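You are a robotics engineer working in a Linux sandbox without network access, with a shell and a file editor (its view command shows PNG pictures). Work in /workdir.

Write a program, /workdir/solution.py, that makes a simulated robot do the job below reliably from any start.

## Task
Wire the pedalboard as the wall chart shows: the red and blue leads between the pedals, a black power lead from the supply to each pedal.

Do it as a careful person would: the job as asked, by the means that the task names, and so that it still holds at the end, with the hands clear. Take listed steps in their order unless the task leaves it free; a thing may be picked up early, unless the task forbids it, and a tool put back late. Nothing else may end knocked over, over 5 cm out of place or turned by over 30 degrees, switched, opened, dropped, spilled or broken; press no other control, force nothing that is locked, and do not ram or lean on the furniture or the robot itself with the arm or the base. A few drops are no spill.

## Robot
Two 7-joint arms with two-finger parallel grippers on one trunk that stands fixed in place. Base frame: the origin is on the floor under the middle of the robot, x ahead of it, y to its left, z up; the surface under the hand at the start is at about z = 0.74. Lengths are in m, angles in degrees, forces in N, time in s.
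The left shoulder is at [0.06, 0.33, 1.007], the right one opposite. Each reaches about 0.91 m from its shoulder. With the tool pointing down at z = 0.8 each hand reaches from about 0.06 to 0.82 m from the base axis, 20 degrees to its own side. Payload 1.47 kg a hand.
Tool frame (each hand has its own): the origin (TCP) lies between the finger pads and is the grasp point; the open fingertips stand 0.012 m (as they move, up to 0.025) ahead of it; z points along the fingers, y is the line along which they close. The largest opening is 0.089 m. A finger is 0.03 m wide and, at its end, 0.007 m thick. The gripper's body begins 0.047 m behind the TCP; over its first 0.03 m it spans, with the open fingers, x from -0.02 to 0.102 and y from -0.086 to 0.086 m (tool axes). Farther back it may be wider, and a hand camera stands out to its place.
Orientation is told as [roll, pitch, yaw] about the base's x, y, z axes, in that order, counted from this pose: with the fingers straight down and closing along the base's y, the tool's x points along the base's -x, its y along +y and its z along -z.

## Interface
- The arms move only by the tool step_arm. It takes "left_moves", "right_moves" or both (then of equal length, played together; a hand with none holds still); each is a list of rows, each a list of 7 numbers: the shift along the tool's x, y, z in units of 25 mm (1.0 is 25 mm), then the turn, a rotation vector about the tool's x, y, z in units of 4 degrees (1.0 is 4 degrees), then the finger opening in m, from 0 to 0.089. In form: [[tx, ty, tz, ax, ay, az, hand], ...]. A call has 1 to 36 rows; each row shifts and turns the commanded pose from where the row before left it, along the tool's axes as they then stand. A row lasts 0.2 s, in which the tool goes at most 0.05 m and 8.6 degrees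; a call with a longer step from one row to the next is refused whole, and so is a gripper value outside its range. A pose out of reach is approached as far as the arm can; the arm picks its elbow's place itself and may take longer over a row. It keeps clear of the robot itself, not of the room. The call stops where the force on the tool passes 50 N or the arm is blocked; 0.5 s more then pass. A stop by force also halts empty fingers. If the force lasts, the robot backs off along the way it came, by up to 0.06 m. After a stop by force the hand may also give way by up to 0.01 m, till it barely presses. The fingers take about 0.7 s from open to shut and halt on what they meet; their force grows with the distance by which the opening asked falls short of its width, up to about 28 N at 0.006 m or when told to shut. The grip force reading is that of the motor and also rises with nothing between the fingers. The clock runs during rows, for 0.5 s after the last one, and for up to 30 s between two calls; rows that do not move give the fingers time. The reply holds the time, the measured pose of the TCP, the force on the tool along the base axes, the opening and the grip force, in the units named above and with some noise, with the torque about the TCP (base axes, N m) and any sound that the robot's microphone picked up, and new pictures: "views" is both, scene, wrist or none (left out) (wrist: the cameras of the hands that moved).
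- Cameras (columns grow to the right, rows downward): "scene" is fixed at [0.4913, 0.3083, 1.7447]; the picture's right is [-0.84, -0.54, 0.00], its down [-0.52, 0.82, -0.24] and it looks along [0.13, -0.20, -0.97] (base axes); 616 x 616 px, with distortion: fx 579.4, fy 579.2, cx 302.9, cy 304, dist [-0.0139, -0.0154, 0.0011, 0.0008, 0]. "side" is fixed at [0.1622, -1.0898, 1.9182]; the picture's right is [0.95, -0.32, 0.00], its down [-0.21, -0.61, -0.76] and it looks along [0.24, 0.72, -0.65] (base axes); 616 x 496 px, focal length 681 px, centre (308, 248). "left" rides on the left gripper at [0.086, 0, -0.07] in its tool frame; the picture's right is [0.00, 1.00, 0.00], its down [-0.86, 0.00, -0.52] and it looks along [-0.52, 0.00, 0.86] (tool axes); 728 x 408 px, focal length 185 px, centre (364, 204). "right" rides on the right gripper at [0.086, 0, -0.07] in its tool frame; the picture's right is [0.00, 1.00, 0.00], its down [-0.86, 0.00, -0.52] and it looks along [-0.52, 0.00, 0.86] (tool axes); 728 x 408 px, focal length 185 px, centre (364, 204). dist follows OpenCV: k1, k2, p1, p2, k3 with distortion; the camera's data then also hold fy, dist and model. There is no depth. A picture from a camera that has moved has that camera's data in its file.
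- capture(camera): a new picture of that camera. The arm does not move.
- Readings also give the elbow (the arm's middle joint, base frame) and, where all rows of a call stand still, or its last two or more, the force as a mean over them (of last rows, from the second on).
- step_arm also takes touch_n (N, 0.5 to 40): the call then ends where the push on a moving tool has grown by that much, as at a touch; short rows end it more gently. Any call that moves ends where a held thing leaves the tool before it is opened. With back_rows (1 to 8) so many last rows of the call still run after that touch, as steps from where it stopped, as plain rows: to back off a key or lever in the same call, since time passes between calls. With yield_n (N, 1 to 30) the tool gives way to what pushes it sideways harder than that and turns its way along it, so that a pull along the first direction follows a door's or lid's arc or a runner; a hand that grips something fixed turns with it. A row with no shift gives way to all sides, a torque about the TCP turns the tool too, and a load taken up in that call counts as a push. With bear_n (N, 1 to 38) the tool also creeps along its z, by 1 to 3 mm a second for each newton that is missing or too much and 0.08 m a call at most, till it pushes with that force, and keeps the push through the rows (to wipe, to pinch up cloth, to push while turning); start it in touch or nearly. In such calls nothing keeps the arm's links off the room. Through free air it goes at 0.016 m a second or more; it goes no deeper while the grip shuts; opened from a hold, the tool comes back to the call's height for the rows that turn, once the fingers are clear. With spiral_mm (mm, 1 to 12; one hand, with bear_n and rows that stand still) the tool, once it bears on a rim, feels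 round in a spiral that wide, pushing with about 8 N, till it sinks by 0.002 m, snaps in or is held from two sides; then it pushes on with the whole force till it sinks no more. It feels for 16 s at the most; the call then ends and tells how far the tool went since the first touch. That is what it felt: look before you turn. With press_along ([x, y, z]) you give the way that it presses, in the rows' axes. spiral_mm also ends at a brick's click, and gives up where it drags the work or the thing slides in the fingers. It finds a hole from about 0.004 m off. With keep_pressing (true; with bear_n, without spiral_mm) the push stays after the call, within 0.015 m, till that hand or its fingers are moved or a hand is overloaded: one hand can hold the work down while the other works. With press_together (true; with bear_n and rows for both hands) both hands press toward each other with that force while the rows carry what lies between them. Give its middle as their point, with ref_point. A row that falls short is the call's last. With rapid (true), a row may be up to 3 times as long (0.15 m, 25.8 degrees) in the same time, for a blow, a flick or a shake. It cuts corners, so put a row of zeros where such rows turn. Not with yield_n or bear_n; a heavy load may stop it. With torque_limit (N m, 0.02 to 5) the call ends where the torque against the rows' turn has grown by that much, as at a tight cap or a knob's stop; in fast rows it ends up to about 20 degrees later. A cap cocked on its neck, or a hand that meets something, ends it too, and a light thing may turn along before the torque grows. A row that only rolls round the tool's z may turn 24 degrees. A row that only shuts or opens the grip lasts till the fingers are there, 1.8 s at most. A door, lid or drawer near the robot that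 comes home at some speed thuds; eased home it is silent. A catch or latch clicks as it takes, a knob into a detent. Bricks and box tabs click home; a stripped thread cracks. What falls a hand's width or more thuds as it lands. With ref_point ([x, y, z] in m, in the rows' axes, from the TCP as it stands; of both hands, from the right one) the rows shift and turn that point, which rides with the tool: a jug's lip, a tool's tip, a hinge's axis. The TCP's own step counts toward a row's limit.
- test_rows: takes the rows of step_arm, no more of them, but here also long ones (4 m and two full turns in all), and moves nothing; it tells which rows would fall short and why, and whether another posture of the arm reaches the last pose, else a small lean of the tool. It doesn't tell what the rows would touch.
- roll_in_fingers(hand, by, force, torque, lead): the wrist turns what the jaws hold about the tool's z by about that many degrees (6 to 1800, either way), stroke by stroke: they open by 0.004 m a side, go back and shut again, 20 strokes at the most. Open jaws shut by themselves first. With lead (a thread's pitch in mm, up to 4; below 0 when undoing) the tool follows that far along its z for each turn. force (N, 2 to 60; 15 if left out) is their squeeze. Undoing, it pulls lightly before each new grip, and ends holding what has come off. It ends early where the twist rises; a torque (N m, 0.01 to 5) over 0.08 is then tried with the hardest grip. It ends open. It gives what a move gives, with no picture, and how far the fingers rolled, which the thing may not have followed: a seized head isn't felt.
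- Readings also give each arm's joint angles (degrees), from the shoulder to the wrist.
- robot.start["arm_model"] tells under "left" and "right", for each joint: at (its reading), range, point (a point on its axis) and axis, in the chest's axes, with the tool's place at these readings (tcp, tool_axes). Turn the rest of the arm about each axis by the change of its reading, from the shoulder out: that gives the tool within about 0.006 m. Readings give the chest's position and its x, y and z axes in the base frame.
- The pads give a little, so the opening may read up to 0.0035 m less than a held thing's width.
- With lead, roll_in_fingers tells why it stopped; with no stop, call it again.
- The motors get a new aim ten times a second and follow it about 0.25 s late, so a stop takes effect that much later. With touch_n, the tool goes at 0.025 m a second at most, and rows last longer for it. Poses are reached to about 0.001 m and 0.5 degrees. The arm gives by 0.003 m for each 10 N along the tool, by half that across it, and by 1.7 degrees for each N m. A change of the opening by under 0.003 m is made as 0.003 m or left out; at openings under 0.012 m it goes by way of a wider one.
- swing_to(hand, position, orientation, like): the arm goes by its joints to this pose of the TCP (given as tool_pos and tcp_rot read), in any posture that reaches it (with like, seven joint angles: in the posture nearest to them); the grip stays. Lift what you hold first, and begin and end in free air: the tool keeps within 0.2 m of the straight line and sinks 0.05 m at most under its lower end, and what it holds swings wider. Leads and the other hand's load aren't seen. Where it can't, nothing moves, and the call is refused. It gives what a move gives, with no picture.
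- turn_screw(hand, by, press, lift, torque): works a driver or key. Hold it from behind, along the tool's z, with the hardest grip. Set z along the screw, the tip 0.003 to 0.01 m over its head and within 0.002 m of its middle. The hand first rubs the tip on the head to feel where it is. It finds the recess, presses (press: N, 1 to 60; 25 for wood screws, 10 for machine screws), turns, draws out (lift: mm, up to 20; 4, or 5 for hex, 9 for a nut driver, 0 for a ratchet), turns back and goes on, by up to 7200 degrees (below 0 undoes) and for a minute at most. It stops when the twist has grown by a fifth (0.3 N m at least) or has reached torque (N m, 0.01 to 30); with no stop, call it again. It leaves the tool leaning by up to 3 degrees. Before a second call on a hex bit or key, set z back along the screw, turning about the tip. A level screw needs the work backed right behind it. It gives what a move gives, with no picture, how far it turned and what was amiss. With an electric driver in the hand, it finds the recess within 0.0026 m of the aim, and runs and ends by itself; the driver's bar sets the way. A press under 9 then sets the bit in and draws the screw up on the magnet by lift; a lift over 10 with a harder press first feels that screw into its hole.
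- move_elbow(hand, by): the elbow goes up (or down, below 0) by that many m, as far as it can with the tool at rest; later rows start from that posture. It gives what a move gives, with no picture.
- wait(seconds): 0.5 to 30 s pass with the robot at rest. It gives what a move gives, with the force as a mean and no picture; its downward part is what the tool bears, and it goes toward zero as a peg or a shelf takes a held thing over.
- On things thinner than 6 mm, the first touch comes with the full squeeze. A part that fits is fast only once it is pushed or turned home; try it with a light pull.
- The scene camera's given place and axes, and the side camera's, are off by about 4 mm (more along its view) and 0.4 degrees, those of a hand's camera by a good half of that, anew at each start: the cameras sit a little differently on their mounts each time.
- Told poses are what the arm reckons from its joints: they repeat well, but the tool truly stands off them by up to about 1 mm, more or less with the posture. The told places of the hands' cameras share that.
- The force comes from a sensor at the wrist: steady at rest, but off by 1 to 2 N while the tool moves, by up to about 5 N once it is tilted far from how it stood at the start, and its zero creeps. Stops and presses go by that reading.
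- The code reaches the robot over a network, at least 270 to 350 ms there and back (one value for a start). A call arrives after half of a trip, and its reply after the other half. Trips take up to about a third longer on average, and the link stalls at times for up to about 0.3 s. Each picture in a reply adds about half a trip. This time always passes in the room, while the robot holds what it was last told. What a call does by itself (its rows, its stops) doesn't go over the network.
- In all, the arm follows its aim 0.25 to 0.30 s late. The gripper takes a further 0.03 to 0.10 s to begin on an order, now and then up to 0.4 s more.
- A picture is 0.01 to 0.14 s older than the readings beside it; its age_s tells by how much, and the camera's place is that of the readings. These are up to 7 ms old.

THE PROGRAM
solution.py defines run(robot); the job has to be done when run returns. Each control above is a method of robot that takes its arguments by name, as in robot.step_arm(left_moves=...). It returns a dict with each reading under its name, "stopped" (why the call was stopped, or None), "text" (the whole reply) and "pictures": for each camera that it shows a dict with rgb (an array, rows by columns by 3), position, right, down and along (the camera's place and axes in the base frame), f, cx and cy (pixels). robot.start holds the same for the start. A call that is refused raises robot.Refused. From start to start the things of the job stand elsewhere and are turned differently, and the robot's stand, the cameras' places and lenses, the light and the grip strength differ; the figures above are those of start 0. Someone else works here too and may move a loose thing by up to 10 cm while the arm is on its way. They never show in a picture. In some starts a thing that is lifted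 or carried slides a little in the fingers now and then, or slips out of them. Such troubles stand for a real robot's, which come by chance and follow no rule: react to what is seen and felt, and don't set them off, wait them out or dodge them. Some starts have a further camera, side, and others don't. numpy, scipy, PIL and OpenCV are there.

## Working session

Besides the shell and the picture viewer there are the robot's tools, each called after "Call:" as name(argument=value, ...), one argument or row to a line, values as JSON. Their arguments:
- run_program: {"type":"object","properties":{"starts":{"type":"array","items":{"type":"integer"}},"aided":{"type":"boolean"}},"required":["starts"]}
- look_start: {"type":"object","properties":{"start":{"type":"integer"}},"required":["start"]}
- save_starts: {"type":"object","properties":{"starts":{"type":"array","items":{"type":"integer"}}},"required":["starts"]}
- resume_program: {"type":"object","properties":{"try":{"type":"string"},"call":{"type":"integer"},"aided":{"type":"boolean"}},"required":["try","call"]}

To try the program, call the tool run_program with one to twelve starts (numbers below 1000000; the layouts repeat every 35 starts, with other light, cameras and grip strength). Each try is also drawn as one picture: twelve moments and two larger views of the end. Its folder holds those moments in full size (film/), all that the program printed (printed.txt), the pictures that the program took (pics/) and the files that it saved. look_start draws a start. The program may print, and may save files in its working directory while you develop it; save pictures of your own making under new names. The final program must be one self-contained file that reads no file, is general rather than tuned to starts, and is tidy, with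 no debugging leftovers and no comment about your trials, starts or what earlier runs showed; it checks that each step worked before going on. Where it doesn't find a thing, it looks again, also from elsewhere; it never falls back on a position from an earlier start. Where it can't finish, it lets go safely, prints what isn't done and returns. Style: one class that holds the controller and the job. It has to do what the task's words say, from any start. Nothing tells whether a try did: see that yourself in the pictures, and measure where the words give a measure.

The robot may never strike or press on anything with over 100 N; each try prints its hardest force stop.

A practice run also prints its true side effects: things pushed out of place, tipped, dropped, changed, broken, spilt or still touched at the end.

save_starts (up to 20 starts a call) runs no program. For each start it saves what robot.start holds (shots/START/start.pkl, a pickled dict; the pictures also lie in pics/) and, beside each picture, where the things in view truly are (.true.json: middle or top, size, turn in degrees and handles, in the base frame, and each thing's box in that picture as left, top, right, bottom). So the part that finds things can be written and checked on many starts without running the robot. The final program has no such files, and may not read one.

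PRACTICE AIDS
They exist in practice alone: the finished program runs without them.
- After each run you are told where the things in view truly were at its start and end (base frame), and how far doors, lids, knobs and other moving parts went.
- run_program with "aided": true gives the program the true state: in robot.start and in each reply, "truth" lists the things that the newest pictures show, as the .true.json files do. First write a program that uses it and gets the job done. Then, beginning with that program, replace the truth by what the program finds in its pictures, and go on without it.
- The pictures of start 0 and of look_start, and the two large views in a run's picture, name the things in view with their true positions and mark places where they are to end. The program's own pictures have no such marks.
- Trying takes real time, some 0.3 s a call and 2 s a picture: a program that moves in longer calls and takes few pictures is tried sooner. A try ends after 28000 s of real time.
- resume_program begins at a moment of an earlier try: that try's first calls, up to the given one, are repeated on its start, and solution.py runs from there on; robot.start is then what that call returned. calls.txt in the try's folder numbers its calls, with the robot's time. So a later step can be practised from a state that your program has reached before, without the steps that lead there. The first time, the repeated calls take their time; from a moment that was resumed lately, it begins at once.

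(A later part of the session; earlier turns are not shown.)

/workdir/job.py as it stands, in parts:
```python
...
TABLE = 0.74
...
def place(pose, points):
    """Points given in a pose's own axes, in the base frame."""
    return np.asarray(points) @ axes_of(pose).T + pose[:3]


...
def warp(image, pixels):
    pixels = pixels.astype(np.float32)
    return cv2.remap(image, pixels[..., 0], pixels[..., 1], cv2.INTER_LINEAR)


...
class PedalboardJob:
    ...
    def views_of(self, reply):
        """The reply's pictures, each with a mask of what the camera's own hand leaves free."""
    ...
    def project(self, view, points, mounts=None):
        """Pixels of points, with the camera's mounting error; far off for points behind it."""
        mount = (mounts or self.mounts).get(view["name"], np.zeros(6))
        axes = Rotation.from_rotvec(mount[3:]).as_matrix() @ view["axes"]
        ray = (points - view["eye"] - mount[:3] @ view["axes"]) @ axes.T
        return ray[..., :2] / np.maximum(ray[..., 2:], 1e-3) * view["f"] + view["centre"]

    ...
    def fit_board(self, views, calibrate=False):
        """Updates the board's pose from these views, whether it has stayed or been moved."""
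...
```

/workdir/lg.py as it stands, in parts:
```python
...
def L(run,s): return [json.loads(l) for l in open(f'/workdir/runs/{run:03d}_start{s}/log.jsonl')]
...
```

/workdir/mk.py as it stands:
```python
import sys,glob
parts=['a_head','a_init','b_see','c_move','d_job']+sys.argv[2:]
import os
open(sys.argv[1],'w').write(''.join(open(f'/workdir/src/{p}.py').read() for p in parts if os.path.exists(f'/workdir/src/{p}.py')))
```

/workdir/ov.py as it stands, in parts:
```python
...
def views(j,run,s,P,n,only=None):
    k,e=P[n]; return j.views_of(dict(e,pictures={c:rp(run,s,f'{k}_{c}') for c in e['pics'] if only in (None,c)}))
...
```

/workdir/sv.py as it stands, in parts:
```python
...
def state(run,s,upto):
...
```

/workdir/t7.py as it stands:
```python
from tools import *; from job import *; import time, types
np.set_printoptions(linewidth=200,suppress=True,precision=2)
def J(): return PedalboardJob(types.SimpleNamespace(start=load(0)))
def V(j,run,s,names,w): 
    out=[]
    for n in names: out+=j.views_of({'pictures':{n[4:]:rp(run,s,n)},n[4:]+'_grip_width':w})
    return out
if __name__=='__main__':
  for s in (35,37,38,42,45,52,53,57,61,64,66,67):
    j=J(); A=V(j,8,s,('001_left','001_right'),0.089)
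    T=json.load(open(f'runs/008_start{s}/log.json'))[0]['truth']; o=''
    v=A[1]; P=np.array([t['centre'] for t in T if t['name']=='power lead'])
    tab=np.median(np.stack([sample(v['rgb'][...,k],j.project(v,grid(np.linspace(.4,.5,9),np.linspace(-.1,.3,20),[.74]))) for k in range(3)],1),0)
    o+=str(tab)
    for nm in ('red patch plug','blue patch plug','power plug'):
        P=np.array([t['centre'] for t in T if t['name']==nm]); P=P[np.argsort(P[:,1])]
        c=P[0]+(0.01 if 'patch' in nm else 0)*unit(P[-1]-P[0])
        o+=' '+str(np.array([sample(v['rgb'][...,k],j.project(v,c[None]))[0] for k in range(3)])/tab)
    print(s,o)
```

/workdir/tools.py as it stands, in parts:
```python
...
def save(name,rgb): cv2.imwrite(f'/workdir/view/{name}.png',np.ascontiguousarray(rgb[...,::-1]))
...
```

```bash
cd /workdir && cat kin.py; python - <<'E'
import json,numpy as np
from lg import L
G=L(28,187)
for e in G:
    if 131<=e['n']<=144 or 206<=e['n']<=211 or 262<=e['n']<=267:
        ar=e['args']; nr=len(ar.get('left_moves',ar.get('right_moves',[])))
        print(e['n'],'%.1f'%e['time_s'],e['call'][:5],nr,''.join(k[0].upper() for k in ar if 'moves' in k))
        for h in ('left','right'):
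            print('    ',h[0],np.round(np.array(e[h+'_tool_pos'])*1e3).astype(int).tolist(),np.round(e[h+'_tcp_rot']).astype(int).tolist(),'F',np.round(e[h+'_wrist_force']).astype(int).tolist(),'T',e[h+'_ft_torque'],'q',np.round(e[h+'_joint angles']).astype(int).tolist(),'el',np.round(np.array(e[h+'_elbow'])*1e3).astype(int).tolist())
        if e['stopped']: print('   STOP',e['stopped'])
E
```

```text
import numpy as np
from scipy.spatial.transform import Rotation as Rot
from scipy.optimize import least_squares
from base import rot
class Kin:
    def __init__(s,start,h):
        m=start['arm_model'][h]; s.q0=np.array(m['at']); s.ax=np.array(m['axis']); s.ax/=np.linalg.norm(s.ax,axis=1)[:,None]
        c=np.array(start['chest position']); s.pt=np.array(m['point'])+c; s.tcp=np.array(m['tcp'])+c
        s.R=rot(*start[h+'_tcp_rot']); s.rng=np.array(m['range'])
    def fk(s,q):
        R=np.eye(3); t=np.zeros(3); pts=[]
        for a,p,d in zip(s.ax,s.pt,np.radians(q-s.q0)):
            pts.append(R@p+t)
            r=Rot.from_rotvec(a*d).as_matrix(); t=t+R@(p-r@p); R=R@r
        return R@s.tcp+t,R@s.R,np.array(pts)
    def ik(s,p,R,seed,extra):
        def f(q):
            a,b,pts=s.fk(q)
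            return np.r_[(a-p)*1000,np.degrees(Rot.from_matrix(b@R.T).as_rotvec())*3,extra(q,pts),0.002*(q-seed)]
        r=least_squares(f,seed); return r.x,np.abs(r.fun[:7]).max(),s.fk(r.x)[2]
131 299.4 step_ 3 R
     l [581, 310, 981] [0, 0, -180] F [0, 0, 0] T [0.03, -0.03, -0.01] q [69, 40, -88, 101, 41, 80, -26] el [178, 169, 1228]
     r [670, -83, 804] [0, -3, -176] F [-1, -1, -2] T [0.02, 0.15, -0.03] q [6, 52, 25, 69, -21, 65, 28] el [317, -279, 1147]
   STOP stopped in row 3 (right hand): it sank and bears again, or is held from two sides; the commanded pose is now the measured one
132 302.2 step_ 9 L
     l [752, 173, 842] [10, 11, -175] F [0, 0, 0] T [0.04, -0.04, 0.0] q [46, 62, -60, 72, 66, 65, -14] el [283, 168, 1120]
     r [669, -83, 804] [0, -3, -176] F [-2, -1, 0] T [0.02, 0.09, -0.02] q [6, 52, 25, 70, -21, 65, 28] el [317, -279, 1148]
133 304.0 step_ 7 L
     l [752, 173, 829] [10, 11, -175] F [-1, 0, 0] T [0.02, -0.11, 0.01] q [45, 63, -59, 72, 66, 64, -15] el [285, 167, 1115]
     r [669, -83, 804] [0, -3, -176] F [0, 0, 0] T [0.03, 0.04, -0.02] q [6, 52, 25, 70, -21, 65, 28] el [317, -279, 1148]
   STOP stopped in row 5 (left hand): the force on the tool changed by as much as was asked; the commanded pose now lies on the row's line, as far along as the tool got
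134 305.2 step_ 1 L
     l [752, 173, 829] [10, 12, -175] F [1, -1, 13] T [0.02, 0.11, 0.0] q [46, 63, -59, 73, 67, 62, -15] el [283, 166, 1117]
     r [669, -83, 804] [0, -3, -176] F [0, 0, 0] T [0.04, 0.06, -0.02] q [6, 52, 25, 70, -21, 65, 28] el [317, -279, 1148]
135 306.2 step_ 1 L
     l [752, 173, 828] [10, 12, -175] F [0, -1, 20] T [0.06, 0.19, 0.02] q [46, 63, -59, 74, 67, 62, -16] el [282, 166, 1117]
     r [669, -83, 804] [0, -3, -176] F [0, 0, -1] T [0.03, 0.05, 0.0] q [6, 52, 25, 70, -21, 65, 28] el [317, -279, 1148]
136 307.3 step_ 1 L
     l [752, 173, 828] [10, 12, -175] F [-1, -1, 22] T [0.01, 0.19, 0.0] q [46, 63, -59, 74, 67, 62, -16] el [282, 166, 1117]
     r [669, -83, 804] [0, -3, -176] F [0, 0, -1] T [0.04, 0.07, 0.0] q [6, 52, 25, 70, -21, 65, 28] el [317, -279, 1148]
137 308.3 step_ 1 R
     l [752, 173, 828] [10, 12, -175] F [-1, -1, 22] T [0.0, 0.24, 0.0] q [46, 63, -58, 74, 67, 62, -16] el [282, 166, 1117]
     r [665, -83, 804] [0, -3, -176] F [0, -1, -1] T [0.07, 0.06, -0.02] q [6, 52, 25, 71, -21, 64, 28] el [315, -280, 1152]
138 309.3 step_ 1 R
     l [752, 173, 828] [10, 12, -175] F [0, -1, 22] T [0.03, 0.24, 0.0] q [46, 63, -58, 74, 67, 62, -16] el [282, 166, 1117]
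     r [674, -82, 804] [0, -3, -176] F [-11, -4, 2] T [-0.03, 0.17, -0.07] q [7, 54, 24, 66, -21, 67, 28] el [321, -275, 1140]
139 310.3 step_ 1 R
     l [752, 173, 828] [10, 12, -175] F [-1, -1, 22] T [0.03, 0.22, 0.01] q [46, 63, -58, 74, 67, 62, -16] el [282, 166, 1117]
     r [674, -82, 804] [0, -3, -176] F [1, -1, -1] T [0.07, 0.03, -0.02] q [7, 54, 24, 67, -21, 66, 28] el [320, -276, 1142]
140 311.6 step_ 1 R
     l [752, 173, 828] [10, 12, -175] F [-1, -1, 22] T [0.02, 0.23, 0.0] q [46, 63, -58, 74, 67, 62, -16] el [282, 166, 1117]
     r [673, -82, 805] [0, -3, -176] F [0, 0, 0] T [0.06, 0.03, -0.01] q [7, 53, 24, 67, -21, 66, 28] el [319, -276, 1143]
141 313.8 step_ 6 R
     l [752, 173, 828] [10, 12, -175] F [-1, -1, 22] T [0.04, 0.25, 0.01] q [46, 63, -58, 74, 67, 62, -16] el [282, 166, 1117]
     r [675, -81, 940] [0, 0, -176] F [0, 0, 0] T [0.05, 0.04, -0.01] q [8, 45, 25, 60, -18, 79, 26] el [295, -275, 1182]
142 316.1 step_ 6 L
     l [749, 166, 933] [1, 6, -175] F [-1, -2, -1] T [0.23, 0.0, 0.01] q [37, 63, -63, 47, 53, 85, 1] el [305, 204, 1119]
     r [671, -76, 940] [0, 0, -175] F [-6, 3, 0] T [-0.18, -0.52, 0.0] q [8, 45, 26, 60, -18, 79, 26] el [294, -273, 1181]
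   STOP stopped in row 6 (left hand): the force on the tool passed its limit at 85 N (the readings are from after the stop); the commanded pose is now the measured one
143 318.5 swing 0 
     l [580, 310, 980] [0, 0, 180] F [0, 0, 0] T [0.05, -0.02, -0.01] q [69, 42, -89, 101, 43, 81, -27] el [179, 164, 1224]
     r [675, -81, 940] [0, 0, -176] F [0, 0, 0] T [0.03, 0.08, -0.01] q [8, 45, 25, 60, -18, 79, 26] el [295, -274, 1182]
144 321.0 swing 0 
     l [581, 310, 980] [0, 0, 180] F [0, 0, 0] T [0.05, 0.0, -0.01] q [69, 42, -88, 101, 43, 81, -27] el [180, 164, 1223]
     r [621, -379, 980] [0, 0, -180] F [0, 0, 0] T [0.03, 0.07, -0.01] q [-23, 19, 21, 92, -7, 70, 0] el [196, -367, 1269]
206 472.3 step_ 1 R
     l [754, 176, 828] [10, 13, -175] F [2, 0, 20] T [0.06, 0.07, 0.0] q [45, 63, -58, 73, 67, 62, -16] el [284, 167, 1117]
     r [679, -49, 805] [0, -3, -175] F [-15, -4, 3] T [-0.01, 0.25, -0.04] q [12, 59, 24, 56, -20, 71, 28] el [326, -253, 1115]
207 473.5 step_ 1 R
     l [754, 176, 828] [10, 12, -175] F [1, 0, 21] T [0.06, 0.13, 0.0] q [45, 63, -58, 73, 67, 62, -16] el [284, 167, 1117]
     r [679, -49, 805] [0, -3, -175] F [-1, 1, -1] T [0.05, 0.05, 0.03] q [11, 58, 24, 58, -20, 70, 28] el [325, -255, 1121]
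208 475.5 step_ 1 R
     l [754, 176, 828] [10, 12, -175] F [0, 0, 21] T [0.07, 0.11, 0.01] q [45, 63, -58, 73, 67, 62, -16] el [284, 167, 1117]
     r [679, -49, 806] [0, -3, -176] F [0, 0, 0] T [0.0, 0.02, -0.01] q [11, 58, 24, 58, -20, 70, 28] el [325, -255, 1121]
209 477.5 step_ 6 R
     l [754, 176, 828] [10, 12, -175] F [0, 1, 21] T [0.04, 0.13, -0.02] q [45, 63, -58, 73, 67, 62, -16] el [284, 167, 1117]
     r [680, -49, 940] [0, 0, -176] F [0, 0, 0] T [0.03, -0.01, 0.0] q [13, 51, 24, 49, -18, 83, 27] el [306, -249, 1154]
210 479.8 step_ 6 L
     l [751, 172, 931] [2, 7, -173] F [-15, 5, 3] T [-0.5, -1.59, 0.96] q [38, 60, -58, 52, 49, 80, 2] el [299, 203, 1130]
     r [678, -47, 940] [0, 0, -176] F [-2, 1, 0] T [-0.05, -0.2, 0.01] q [14, 51, 24, 48, -18, 84, 27] el [306, -248, 1154]
   STOP stopped in row 6 (left hand): the force on the tool passed its limit at 73 N (the readings are from after the stop); the commanded pose is now the measured one
211 482.1 swing 0 
     l [580, 310, 981] [0, 0, 180] F [-1, 0, 0] T [0.07, -0.08, -0.02] q [70, 42, -89, 101, 43, 81, -27] el [178, 163, 1223]
     r [681, -49, 940] [0, 0, -176] F [0, 0, 0] T [0.01, 0.02, -0.01] q [14, 51, 24, 49, -18, 83, 27] el [306, -249, 1154]
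262 612.0 step_ 1 R
     l [752, 240, 828] [10, 10, -174] F [3, 0, 18] T [-0.04, 0.12, -0.03] q [40, 63, -60, 73, 67, 66, -20] el [298, 190, 1117]
     r [677, -20, 804] [-10, -3, -173] F [-17, -6, 4] T [-0.02, 0.25, -0.05] q [8, 60, 28, 59, -15, 66, 23] el [330, -265, 1114]
263 613.1 step_ 1 R
     l [752, 240, 828] [10, 10, -174] F [1, 0, 20] T [-0.01, 0.12, -0.01] q [40, 63, -60, 73, 67, 67, -20] el [298, 190, 1117]
     r [677, -20, 804] [-10, -3, -173] F [1, 1, -2] T [0.03, 0.04, 0.01] q [8, 59, 28, 61, -15, 64, 23] el [329, -268, 1119]
264 615.1 step_ 1 R
     l [752, 240, 828] [10, 10, -174] F [1, -1, 19] T [0.02, 0.11, -0.02] q [40, 63, -60, 73, 67, 67, -20] el [298, 190, 1117]
     r [678, -20, 803] [-10, -3, -173] F [0, 0, 0] T [0.04, 0.05, 0.0] q [8, 59, 28, 60, -15, 64, 23] el [329, -267, 1118]
265 617.2 step_ 6 R
     l [752, 240, 828] [10, 10, -174] F [2, 0, 19] T [-0.06, 0.13, -0.01] q [40, 63, -60, 73, 67, 67, -20] el [298, 190, 1117]
     r [681, -27, 940] [0, 0, -173] F [0, 0, 0] T [0.04, 0.02, -0.01] q [18, 56, 23, 40, -19, 87, 25] el [311, -229, 1132]
266 619.6 step_ 6 L
     l [741, 248, 929] [0, 0, -174] F [-27, 1, -14] T [-0.09, -0.93, 0.16] q [30, 63, -64, 46, 53, 91, -4] el [318, 234, 1120]
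     r [681, -27, 940] [0, 0, -173] F [0, 0, 0] T [0.01, 0.01, 0.0] q [17, 56, 23, 40, -19, 87, 25] el [311, -230, 1133]
267 621.9 swing 0 
     l [580, 310, 980] [0, 0, -180] F [-1, 0, -1] T [0.01, -0.1, -0.02] q [69, 42, -89, 101, 43, 81, -27] el [179, 164, 1223]
     r [682, -27, 939] [0, 0, -173] F [1, 0, 0] T [0.03, 0.1, -0.01] q [17, 56, 23, 40, -19, 87, 25] el [310, -230, 1133]
```

```bash
cd /workdir && python - <<'E'
import json,glob,numpy as np
from lg import L
G=L(28,187)
for t in G[0]['truth']: print({k:v for k,v in t.items() if k not in('box','boxes')})
import os
print(os.listdir('shots/12'), os.listdir('shots/12/pics'))
E
ls runs/028_start187/film runs/028_start187/pics | head -40
```

```text
{'name': 'red patch lead', 'centre': [0.57, 0.275, 0.744], 'corners': [[0.57, 0.2, 0.747], [0.57, 0.2, 0.747], [0.57, 0.35, 0.747], [0.57, 0.35, 0.747]], 'top_z': 0.747}
{'name': 'red patch plug', 'centre': [0.57, 0.383, 0.747], 'size': [0.014, 0.014, 0.07], 'yaw': -2.0, 'tilt': 90, 'foot_top_z': [0.74, 0.754]}
{'name': 'red patch plug', 'centre': [0.57, 0.167, 0.747], 'size': [0.014, 0.014, 0.07], 'yaw': -5.0, 'tilt': 90, 'foot_top_z': [0.74, 0.754]}
{'name': 'blue patch lead', 'centre': [0.616, -0.076, 0.744], 'corners': [[0.6, -0.003, 0.747], [0.633, -0.149, 0.747], [0.633, -0.149, 0.747], [0.6, -0.003, 0.747]], 'top_z': 0.747}
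{'name': 'blue patch plug', 'centre': [0.593, 0.029, 0.747], 'size': [0.014, 0.014, 0.07], 'yaw': 16.0, 'tilt': 90, 'foot_top_z': [0.74, 0.754]}
{'name': 'blue patch plug', 'centre': [0.64, -0.182, 0.747], 'size': [0.014, 0.014, 0.07], 'yaw': 10.0, 'tilt': 90, 'foot_top_z': [0.74, 0.754]}
{'name': 'power lead', 'centre': [0.524, 0.185, 0.742], 'corners': [[0.524, 0.42, 0.746], [0.521, -0.05, 0.746], [0.521, -0.05, 0.746], [0.524, 0.42, 0.746]], 'top_z': 0.746}
{'name': 'power plug', 'centre': [0.524, 0.441, 0.746], 'size': [0.012, 0.012, 0.046], 'yaw': 0.0, 'tilt': 90, 'foot_top_z': [0.738, 0.753]}
{'name': 'power plug', 'centre': [0.521, -0.071, 0.746], 'size': [0.012, 0.012, 0.046], 'yaw': 180.0, 'tilt': 90, 'foot_top_z': [0.738, 0.753]}
{'name': 'power lead', 'centre': [0.593, 0.072, 0.742], 'corners': [[0.563, -0.161, 0.746], [0.563, -0.161, 0.746], [0.622, 0.304, 0.746], [0.622, 0.304, 0.746]], 'top_z': 0.746}
{'name': 'power plug', 'centre': [0.625, 0.325, 0.746], 'size': [0.012, 0.012, 0.046], 'yaw': -7.0, 'tilt': 90, 'foot_top_z': [0.738, 0.753]}
{'name': 'power plug', 'centre': [0.56, -0.182, 0.746], 'size': [0.012, 0.012, 0.046], 'yaw': 173.0, 'tilt': 90, 'foot_top_z': [0.738, 0.753]}
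{'name': 'power lead', 'centre': [0.464, 0.102, 0.742], 'corners': [[0.422, 0.333, 0.746], [0.504, -0.129, 0.746], [0.504, -0.129, 0.746], [0.422, 0.333, 0.746]], 'top_z': 0.746}
{'name': 'power plug', 'centre': [0.418, 0.354, 0.746], 'size': [0.012, 0.012, 0.046], 'yaw': 10.0, 'tilt': 90, 'foot_top_z': [0.738, 0.753]}
{'name': 'power plug', 'centre': [0.508, -0.15, 0.746], 'size': [0.012, 0.012, 0.046], 'yaw': -170.0, 'tilt': 90, 'foot_top_z': [0.738, 0.753]}
{'name': 'polishing cloth', 'centre': [0.597, -0.315, 0.752], 'corners': [[0.492, -0.39, 0.741], [0.696, -0.408, 0.741], [0.689, -0.222, 0.741], [0.51, -0.238, 0.741]], 'top_z': 0.782, 'own_corners': [[0.548, -0.215, 0.742], [0.492, -0.39, 0.741], [0.696, -0.408, 0.741], [0.689, -0.222, 0.741]], 'lies_open': 0.44}
['start.pkl', 'pics'] ['000_scene.png', '000_left.json', '000_left.png', '000_side.true.json', '000_scene.json', '000_scene.true.json', '000_right.true.json', '000_right.png', '000_left.true.json', '000_side.json', '000_right.json', '000_side.png']
runs/028_start187/film:
00_0s.png
01_25s.png
02_63s.png
03_87s.png
04_109s.png
05_158s.png
06_195s.png
07_278s.png
08_352s.png
09_439s.png
10_622s.png
11_696s.png

runs/028_start187/pics:
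000_left.json
000_left.png
000_right.json
000_right.png
000_scene.json
000_scene.png
000_side.json
000_side.png
005_left.json
005_left.png
005_right.json
005_right.png
007_left.json
007_left.png
007_right.json
007_right.png
012_left.json
012_left.png
012_right.json
012_right.png
013_left.json
013_left.png
013_right.json
013_right.png
016_left.json
```

View /workdir/start0/pics/000_side.png

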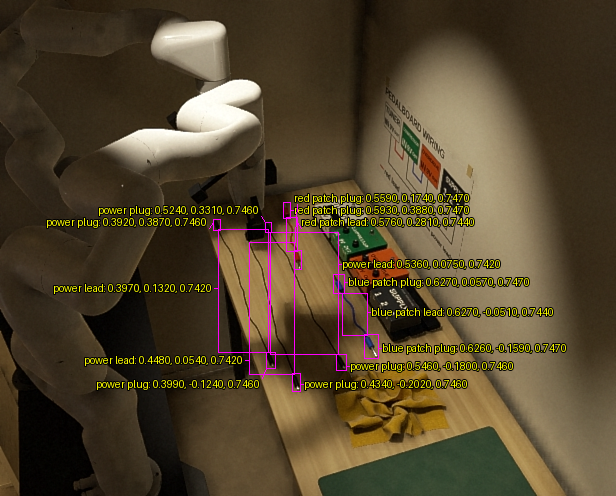

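```bash
cd /workdir && cat > wall.py <<'E'
import pickle,sys,numpy as np,cv2,json
import job
from job import *
class R: pass
def load(s):
    r=R(); r.start=pickle.load(open(f'shots/{s}/start.pkl','rb')); r.Refused=Exception
    return PedalboardJob(r)
out=[]
for s in range(35):
    j=load(s); V={v['name']:v for v in j.views_of(j.now)}
    # plane sweep on the chart between the two hand cameras
    ys=np.arange(j.board[1]-0.25,j.board[1]+0.25,0.002); zs=np.arange(0.84,1.02,0.002)
    best=[]
    for x in np.arange(0.66,1.0,0.002):
        P=np.stack(np.meshgrid([x],ys,zs,indexing='ij'),-1)[0]
        im=[];ok=1
        for n in ('left','right'):
            px=j.project(V[n],P); g=warp(np.log(V[n]['rgb'].mean(2)+10),px); ok=ok*(warp(V[n]['free'],px)>0.99)
            im.append(cv2.GaussianBlur(g,(0,0),1.5)-cv2.GaussianBlur(g,(0,0),6))
        ok=cv2.erode(np.uint8(ok),np.ones((15,15)))>0
        if ok.sum()>1500: best.append((np.corrcoef(im[0][ok],im[1][ok])[0,1],x))
    c,x=max(best) if best else (0,0)
    print(s,'board %.3f %.3f %.1f'%(j.board[0],j.board[1],j.board[5]),'wall %.3f corr %.2f'%(x,c),'gap %.3f'%(x-j.board[0]))
E
python mk.py job.py && python wall.py
```

```text
0 board 0.728 0.088 4.2 wall 0.718 corr 0.81 gap -0.010
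1 board 0.674 0.151 0.6 wall 0.744 corr 0.79 gap 0.070
2 board 0.599 0.178 -3.0 wall 0.744 corr 0.56 gap 0.145
3 board 0.773 0.103 7.8 wall 0.748 corr 0.62 gap -0.025
4 board 0.668 0.082 -3.0 wall 0.664 corr 0.42 gap -0.004
5 board 0.716 0.172 0.6 wall 0.782 corr 0.72 gap 0.066
6 board 0.740 0.151 -4.2 wall 0.810 corr 0.71 gap 0.070
7 board 0.734 0.121 1.8 wall 0.760 corr 0.57 gap 0.026
8 board 0.596 0.139 0.6 wall 0.752 corr 0.92 gap 0.156
9 board 0.731 0.115 5.4 wall 0.756 corr 0.67 gap 0.025
10 board 0.692 0.169 -3.0 wall 0.754 corr 0.30 gap 0.062
11 board 0.713 0.115 -6.6 wall 0.740 corr 0.37 gap 0.027
12 board 0.737 0.136 5.4 wall 0.838 corr 0.92 gap 0.101
13 board 0.656 0.142 0.6 wall 0.768 corr 0.75 gap 0.112
14 board 0.719 0.094 4.2 wall 0.726 corr 0.67 gap 0.007
15 board 0.704 0.160 5.4 wall 0.712 corr 0.69 gap 0.008
16 board 0.737 0.142 0.6 wall 0.814 corr 0.59 gap 0.077
17 board 0.740 0.166 -0.6 wall 0.852 corr 0.91 gap 0.112
18 board 0.731 0.160 -1.8 wall 0.712 corr 0.31 gap -0.019
19 board 0.626 0.097 -5.4 wall 0.754 corr 0.90 gap 0.128
20 board 0.653 0.103 -1.8 wall 0.796 corr 0.73 gap 0.143
21 board 0.722 0.121 1.8 wall 0.680 corr 0.00 gap -0.042
22 board 0.719 0.169 5.4 wall 0.726 corr 0.81 gap 0.007
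23 board 0.713 0.169 1.8 wall 0.776 corr 0.25 gap 0.063
24 board 0.749 0.172 4.2 wall 0.680 corr 0.09 gap -0.069
25 board 0.722 0.100 -3.0 wall 0.738 corr 0.27 gap 0.016
26 board 0.749 0.169 9.0 wall 0.722 corr 0.43 gap -0.027
27 board 0.713 0.181 0.6 wall 0.724 corr 0.22 gap 0.011
28 board 0.719 0.160 0.6 wall 0.704 corr 0.44 gap -0.015
29 board 0.725 0.154 -0.6 wall 0.766 corr 0.66 gap 0.041
30 board 0.695 0.151 1.8 wall 0.722 corr 0.75 gap 0.027
31 board 0.665 0.139 7.8 wall 0.778 corr 0.68 gap 0.113
32 board 0.755 0.136 -9.0 wall 0.764 corr 0.71 gap 0.009
33 board 0.704 0.136 7.8 wall 0.708 corr 0.14 gap 0.004
34 board 0.716 0.181 -0.6 wall 0.718 corr 0.44 gap 0.002
```

```bash
cd /workdir && python - <<'E'
import cv2,numpy as np
rows=[]
for s in (12,3,8):
    a=cv2.imread(f'shots/{s}/pics/000_left.png'); b=cv2.imread(f'shots/{s}/pics/000_scene.png')
    rows.append(np.hstack([a,cv2.resize(b,(408,408))]))
cv2.imwrite('view/a.png',np.vstack(rows))
E
```

```text
(no output)
```

View /workdir/view/a.png

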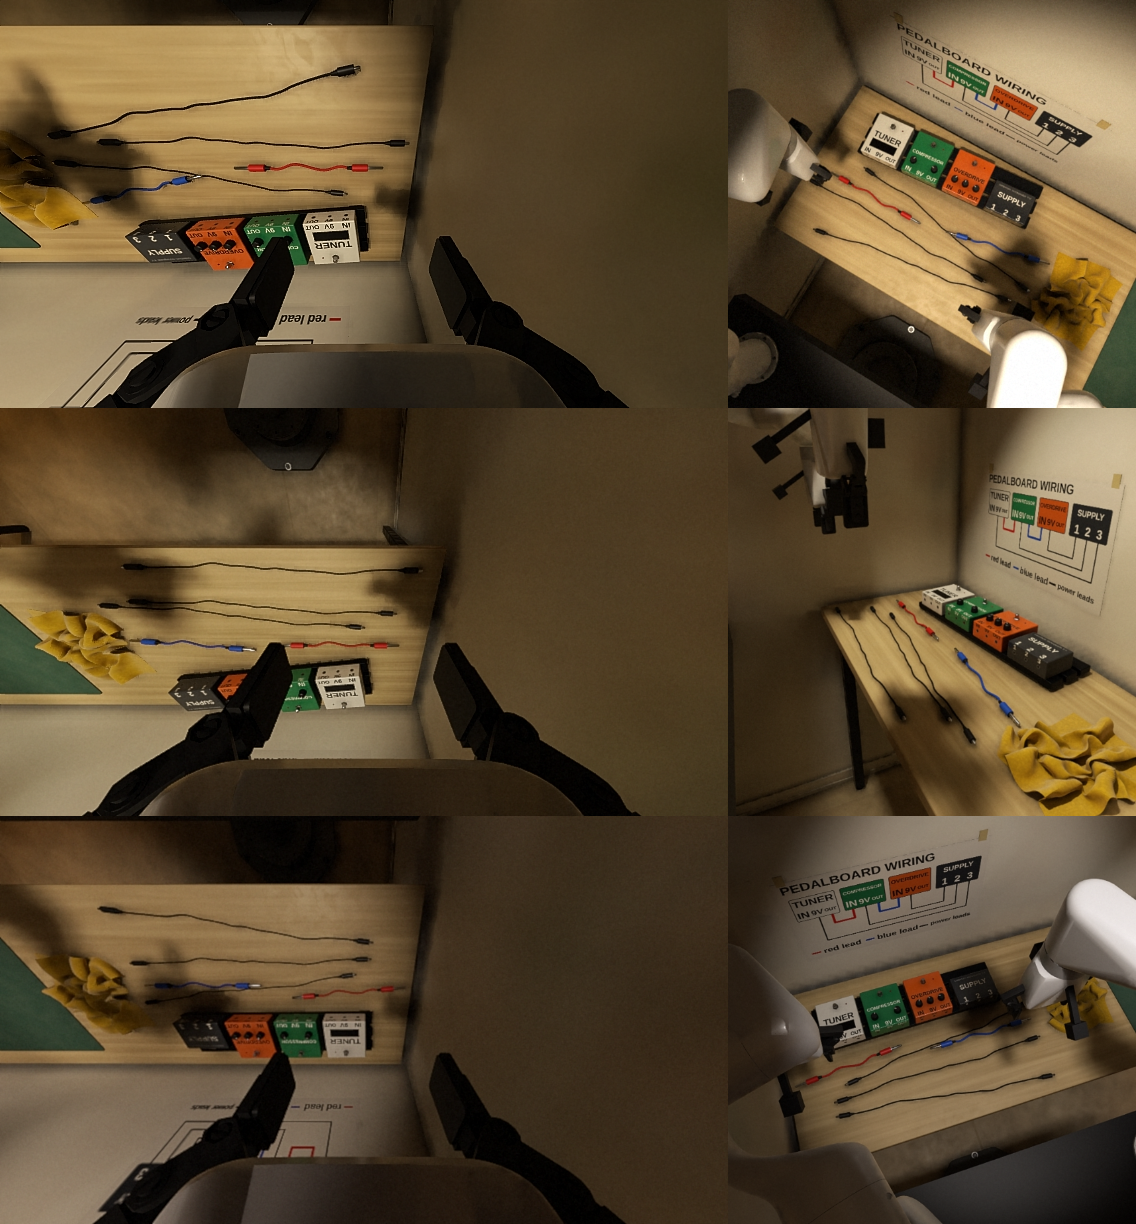

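```bash
cd /workdir && cat > wall.py <<'E'
import pickle,sys,numpy as np,cv2,json
import job
from job import *
class R: pass
def load(s):
    r=R(); r.start=pickle.load(open(f'shots/{s}/start.pkl','rb')); r.Refused=Exception
    return PedalboardJob(r)
tiles=[]
for s in range(35):
    j=load(s); V={v['name']:v for v in j.views_of(j.now)}
    j.fit_board([V['left'],V['right']])
    xs=np.arange(j.board[0]+0.03,j.board[0]+0.22,0.001); 
    ys=np.r_[np.arange(-0.5,j.board[1]-0.32,0.004),np.arange(j.board[1]+0.28,0.49,0.004)]
    P=np.stack(np.meshgrid(xs,ys,[TABLE],indexing='ij'),-1)[:,:,0]
    res=[]
    for n in ('left','right','scene'):
        px=j.project(V[n],P); im=np.log(warp(V[n]['rgb'],px)+8); ok=warp(V[n]['free'],px)>0.99
        g=im[...,0]-im[...,2]
        d=(g[:-6]-g[6:]); o=ok[:-6]&ok[6:]
        prof=np.array([np.median(a[b]) if b.sum()>8 else 0 for a,b in zip(d,o)])
        res.append((xs[prof.argmax()+3],prof.max()))
    corners=place(j.board,[[0.063,0.247,0],[0.063,-0.25,0]])
    x=np.median([r[0] for r in res])
    print(s,'board %.3f %.3f %5.1f'%(j.board[0],j.board[1],j.board[5]),' '.join('%.3f/%.2f'%r for r in res),'gap %.3f'%(x-j.board[0]),'corner gap %.3f'%(x-corners[:,0].max()))
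E
python wall.py
```

```text
0 board 0.724 0.092   3.1 0.841/0.15 0.842/0.21 0.847/0.48 gap 0.118 corner gap 0.042
1 board 0.671 0.151   0.6 0.799/0.13 0.790/0.11 0.786/0.47 gap 0.119 corner gap 0.053
2 board 0.597 0.178  -4.0 0.734/0.16 0.743/0.15 0.668/0.00 gap 0.137 corner gap 0.057
3 board 0.768 0.098   7.2 0.894/0.13 0.888/0.06 0.807/0.07 gap 0.120 corner gap 0.026
4 board 0.670 0.080  -3.3 0.791/0.29 0.785/0.14 0.787/0.66 gap 0.117 corner gap 0.040
5 board 0.721 0.172   1.6 0.833/0.12 0.845/0.14 0.841/0.60 gap 0.120 corner gap 0.050
6 board 0.740 0.147  -3.4 0.887/0.11 0.889/0.10 0.890/0.69 gap 0.149 corner gap 0.071
7 board 0.735 0.127   3.5 0.886/0.27 0.891/0.10 0.888/0.42 gap 0.153 corner gap 0.075
8 board 0.597 0.136   0.5 0.739/0.12 0.740/0.13 0.736/0.06 gap 0.142 corner gap 0.077
9 board 0.727 0.109   2.3 0.832/0.18 0.841/0.10 0.837/0.22 gap 0.110 corner gap 0.037
10 board 0.692 0.171  -1.5 0.782/0.20 0.790/0.15 0.793/0.40 gap 0.098 corner gap 0.029
11 board 0.704 0.104  -7.2 0.850/0.15 0.838/0.06 0.844/0.35 gap 0.140 corner gap 0.046
12 board 0.733 0.137   5.1 0.844/0.26 0.839/0.12 0.841/0.73 gap 0.108 corner gap 0.023
13 board 0.658 0.142   0.6 0.785/0.11 0.791/0.20 0.787/0.63 gap 0.129 corner gap 0.063
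14 board 0.717 0.095   4.2 0.847/0.12 0.839/0.11 0.754/0.08 gap 0.122 corner gap 0.041
15 board 0.703 0.159   5.6 0.837/0.11 0.841/0.16 0.839/0.19 gap 0.136 corner gap 0.049
16 board 0.736 0.144  -0.4 0.842/0.16 0.830/0.18 0.843/0.25 gap 0.106 corner gap 0.041
17 board 0.741 0.167  -1.9 0.849/0.11 0.841/0.20 0.832/0.26 gap 0.100 corner gap 0.029
18 board 0.731 0.164  -1.0 0.839/0.19 0.840/0.20 0.831/0.53 gap 0.108 corner gap 0.041
19 board 0.628 0.098  -3.5 0.747/0.20 0.743/0.10 0.739/0.65 gap 0.115 corner gap 0.037
20 board 0.651 0.105  -1.6 0.786/0.17 0.790/0.15 0.737/0.17 gap 0.135 corner gap 0.065
21 board 0.723 0.125   3.5 0.838/0.11 0.840/0.18 0.784/0.12 gap 0.115 corner gap 0.037
22 board 0.716 0.167   5.2 0.842/0.13 0.845/0.17 0.841/0.67 gap 0.126 corner gap 0.040
23 board 0.709 0.159   2.3 0.841/0.12 0.842/0.17 0.834/0.37 gap 0.132 corner gap 0.059
24 board 0.758 0.175   5.0 0.893/0.15 0.878/0.17 0.877/0.17 gap 0.120 corner gap 0.036
25 board 0.726 0.106  -3.3 0.839/0.11 0.847/0.20 0.843/0.59 gap 0.117 corner gap 0.040
26 board 0.749 0.168   8.5 0.880/0.10 0.885/0.14 0.882/0.23 gap 0.133 corner gap 0.034
27 board 0.713 0.180   0.5 0.840/0.12 0.844/0.22 0.823/0.18 gap 0.127 corner gap 0.062
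28 board 0.710 0.157  -0.2 0.834/0.17 0.831/0.20 0.838/0.58 gap 0.124 corner gap 0.060
29 board 0.729 0.152   0.0 0.845/0.16 0.840/0.09 0.837/0.26 gap 0.111 corner gap 0.048
30 board 0.692 0.161   1.5 0.841/0.12 0.845/0.15 0.834/0.01 gap 0.149 corner gap 0.079
31 board 0.666 0.140   7.5 0.790/0.13 0.789/0.16 0.778/0.44 gap 0.123 corner gap 0.028
32 board 0.755 0.139  -9.3 0.887/0.11 0.900/0.11 0.882/0.25 gap 0.132 corner gap 0.030
33 board 0.699 0.136   6.9 0.832/0.14 0.836/0.16 0.836/0.32 gap 0.137 corner gap 0.044
34 board 0.701 0.175  -0.7 0.830/0.12 0.841/0.09 0.846/0.46 gap 0.140 corner gap 0.074
```

```bash
cd /workdir && cat sv.py | head -40; cat ov.py | head -30; grep -n "refit" runs/028_start187/notes.txt | head
```

```text
from ov import *
import sys
def state(run,s,upto):
    j=J(); P=picsof(run,s); ks=list(P)
    j.board=j.search_board(views(j,run,s,P,0)); j.fit_board(views(j,run,s,P,ks[1])+views(j,run,s,P,ks[2]),True)
    names=[]
    for l in open(f'runs/{run:03d}_start{s}/notes.txt'):
        w=l.split()
        if w[2]=='socket' and int(w[0])<upto: names.append(' '.join(w[3:]))
    S={x.name:x for p in WIRING for x in p}
    j.seated={S[n] for n in names if n!=names[-1]}
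    return j,P
def show(j,maps,plugs=()):
    im=(np.dstack([maps['red']+maps['black'],maps['black'],maps['blue']+maps['black']]).clip(0,1)*255).astype('u1')
    im=np.ascontiguousarray(im)
    for p,sc in plugs:
        a=((p[:2]-maps['corner'])/CELL)[::-1]; b=((place(p,[0.035,0,0])[:2]-maps['corner'])/CELL)[::-1]
        cv2.line(im,tuple(a.astype(int)),tuple(b.astype(int)),(0,255,0))
    return np.ascontiguousarray(im[::-1,::-1])
if __name__=='__main__':
    run,s=int(sys.argv[1]),int(sys.argv[2]); ims=[]
    for a in sys.argv[3:]:
        n,col=a.split(':'); n=int(n)
        j,P=state(run,s,n); V=views(j,run,s,P,n-1)+views(j,run,s,P,n); j.fit_board(V)
        maps=j.colour_maps(V,(j.board[0]-0.45,-0.5),(j.board[0]+0.05,0.56)); F=j.find_plugs(maps,col)
        print(n,[(np.round(p[[0,1,5]]*[1e3,1e3,1]).tolist(),round(float(sc),2)) for p,sc in F])
        ims+=[show(j,maps,F),gam(V[2 if V[2]['name']=='left' else 3]['rgb'].astype('u1'))[:333]]
    save('a',montage(ims,2))
from t7 import *
from lg import L
import glob,os
def picsof(run,s):
    """call number -> {camera: picture}"""
    G=L(run,s); files=sorted(glob.glob(f'/workdir/runs/{run:03d}_start{s}/pics/*.json')); files=[f for f in files if 'true' not in f]
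    nums=sorted({os.path.basename(f).split('_')[0] for f in files},key=int)
    calls=[e for e in G if e['pics']]
    assert len(nums)==len(calls),(len(nums),len(calls))
    return {e['n']:(k,e) for k,e in zip(nums,calls)}
def views(j,run,s,P,n,only=None):
    k,e=P[n]; return j.views_of(dict(e,pictures={c:rp(run,s,f'{k}_{c}') for c in e['pics'] if only in (None,c)}))
def crop(j,v,c,size=0.045,out=300):
    p=j.project(v,c[None])[0]; r=size*v['f']/((c-v['eye'])@v['axes'][2]); k=out/(2*r)
    M=np.array([[k,0,out/2-k*p[0]],[0,k,out/2-k*p[1]]])
    return np.ascontiguousarray(gam(cv2.warpAffine(v['rgb'],M,(out,out),flags=cv2.INTER_CUBIC).clip(0,255))),M
if __name__=='__main__':
  ims=[]
  for s,ns,col in ((13,(24,25,42,43),'red'),(13,(68,69,103,104),'blue'),(70,(7,8,71,72),'red')):
    j=J(); P=picsof(12,s)
    for n in ns:
        if n not in P: print('no',n,list(P)); continue
        v=views(j,12,s,P,n,'left')[0]; e=P[n][1]
        T=[t for t in e['truth'] if t['name']==col+' patch plug']; t=min(T,key=lambda t:math.dist(t['centre'][:2],e['left_tool_pos'][:2]))
        ims.append(label(crop(j,v,np.array(t['centre']),0.06,360)[0],f"{s}/{n} t{t['tilt']}"))
  save('a',montage(ims,4))
8:17 t=52 refit [733.0 140.1 740.0 0.0 0.0 4.8] [-0.2 0.9 0.0 0.0 0.0 -0.3] [(47, 0.64, -1.0, 0.0), (47, 0.64, -1.0, 0.0)]
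22:44 t=109 refit [733.2 139.8 740.0 0.0 0.0 4.7] [-0.7 -0.1 0.0 0.0 0.0 -0.3] [(53, 0.65, -1.0, -1.0), (52, 0.63, -1.0, -1.0)]
36:71 t=164 refit [733.4 139.4 740.0 0.0 0.0 4.7] [-1.9 0.0 0.0 0.0 0.0 -0.2] [(72, 0.77, -2.0, -0.0), (70, 0.74, -2.0, -0.0)]
50:98 t=224 refit [733.4 139.9 740.0 0.0 0.0 4.7] [-2.7 -0.1 0.0 0.0 0.0 0.1] [(43, 0.45, -3.0, 0.0), (49, 0.52, -3.0, 0.0)]
73:128 t=284 refit [733.8 139.4 740.0 0.0 0.0 4.6] [-2.3 -0.3 0.0 0.0 0.0 -0.4] [(40, 0.52, -1.0, -1.0), (20, 0.24, -12.0, -9.0)]
94:167 t=381 refit [735.4 139.9 740.0 0.0 0.0 4.9] [1.2 0.6 0.0 0.0 0.0 -0.5] [(47, 0.64, -0.0, -0.0), (47, 0.64, -0.0, -0.0)]
114:196 t=445 refit [736.3 139.7 740.0 0.0 0.0 4.9] [-1.1 -1.4 0.0 -0.8 0.0 0.2] [(62, 0.64, -2.0, -1.0), (61, 0.63, -2.0, -1.0)]
128:222 t=509 refit [739.8 139.6 740.0 0.0 0.0 5.7] [-2.2 0.2 0.0 0.0 0.0 -0.2] [(60, 0.58, -2.0, -0.0), (65, 0.62, -2.0, -0.0)]
150:253 t=585 refit [740.2 139.4 740.0 0.0 0.0 5.8] [-2.0 0.0 0.0 -0.9 0.0 -0.3] [(93, 0.67, -1.0, -0.0), (93, 0.67, -1.0, -0.0)]
164:278 t=649 refit [740.5 140.2 740.0 0.0 0.0 5.9] [-2.2 -0.2 0.0 0.0 0.0 -0.1] [(72, 0.6, -2.0, -0.0), (71, 0.59, -2.0, -0.0)]
```

```bash
cd /workdir && python - <<'E'
from sv import *
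j,P=state(28,187,13); ks=list(P)
V=views(j,28,187,P,ks[1])+views(j,28,187,P,ks[2])
xs=np.arange(0.07,-0.07,-0.0005); ys=np.arange(0.24,-0.25,-0.0005)
ims=[]
for v in (V[0],V[2]):
  for h in (0.062,):
    pts=np.stack(np.meshgrid(xs,ys,[h],indexing='ij'),-1)[:,:,0]
    im=np.ascontiguousarray(gam(warp(v['rgb'],j.project(v,place(j.board,pts))).clip(0,255)))
    for x in (-0.02,0,0.02,0.04):
        r=int((0.07-x)/0.0005); cv2.line(im,(0,r),(im.shape[1],r),(255,0,255),1)
    for y in (0.028,0.06,0.088,-0.155,-0.21):
        c=int((0.24-y)/0.0005); cv2.line(im,(c,0),(c,im.shape[0]),(0,255,255),1)
    ims.append(im)
save('a',np.vstack(ims))
E
```

```text
(no output)
```

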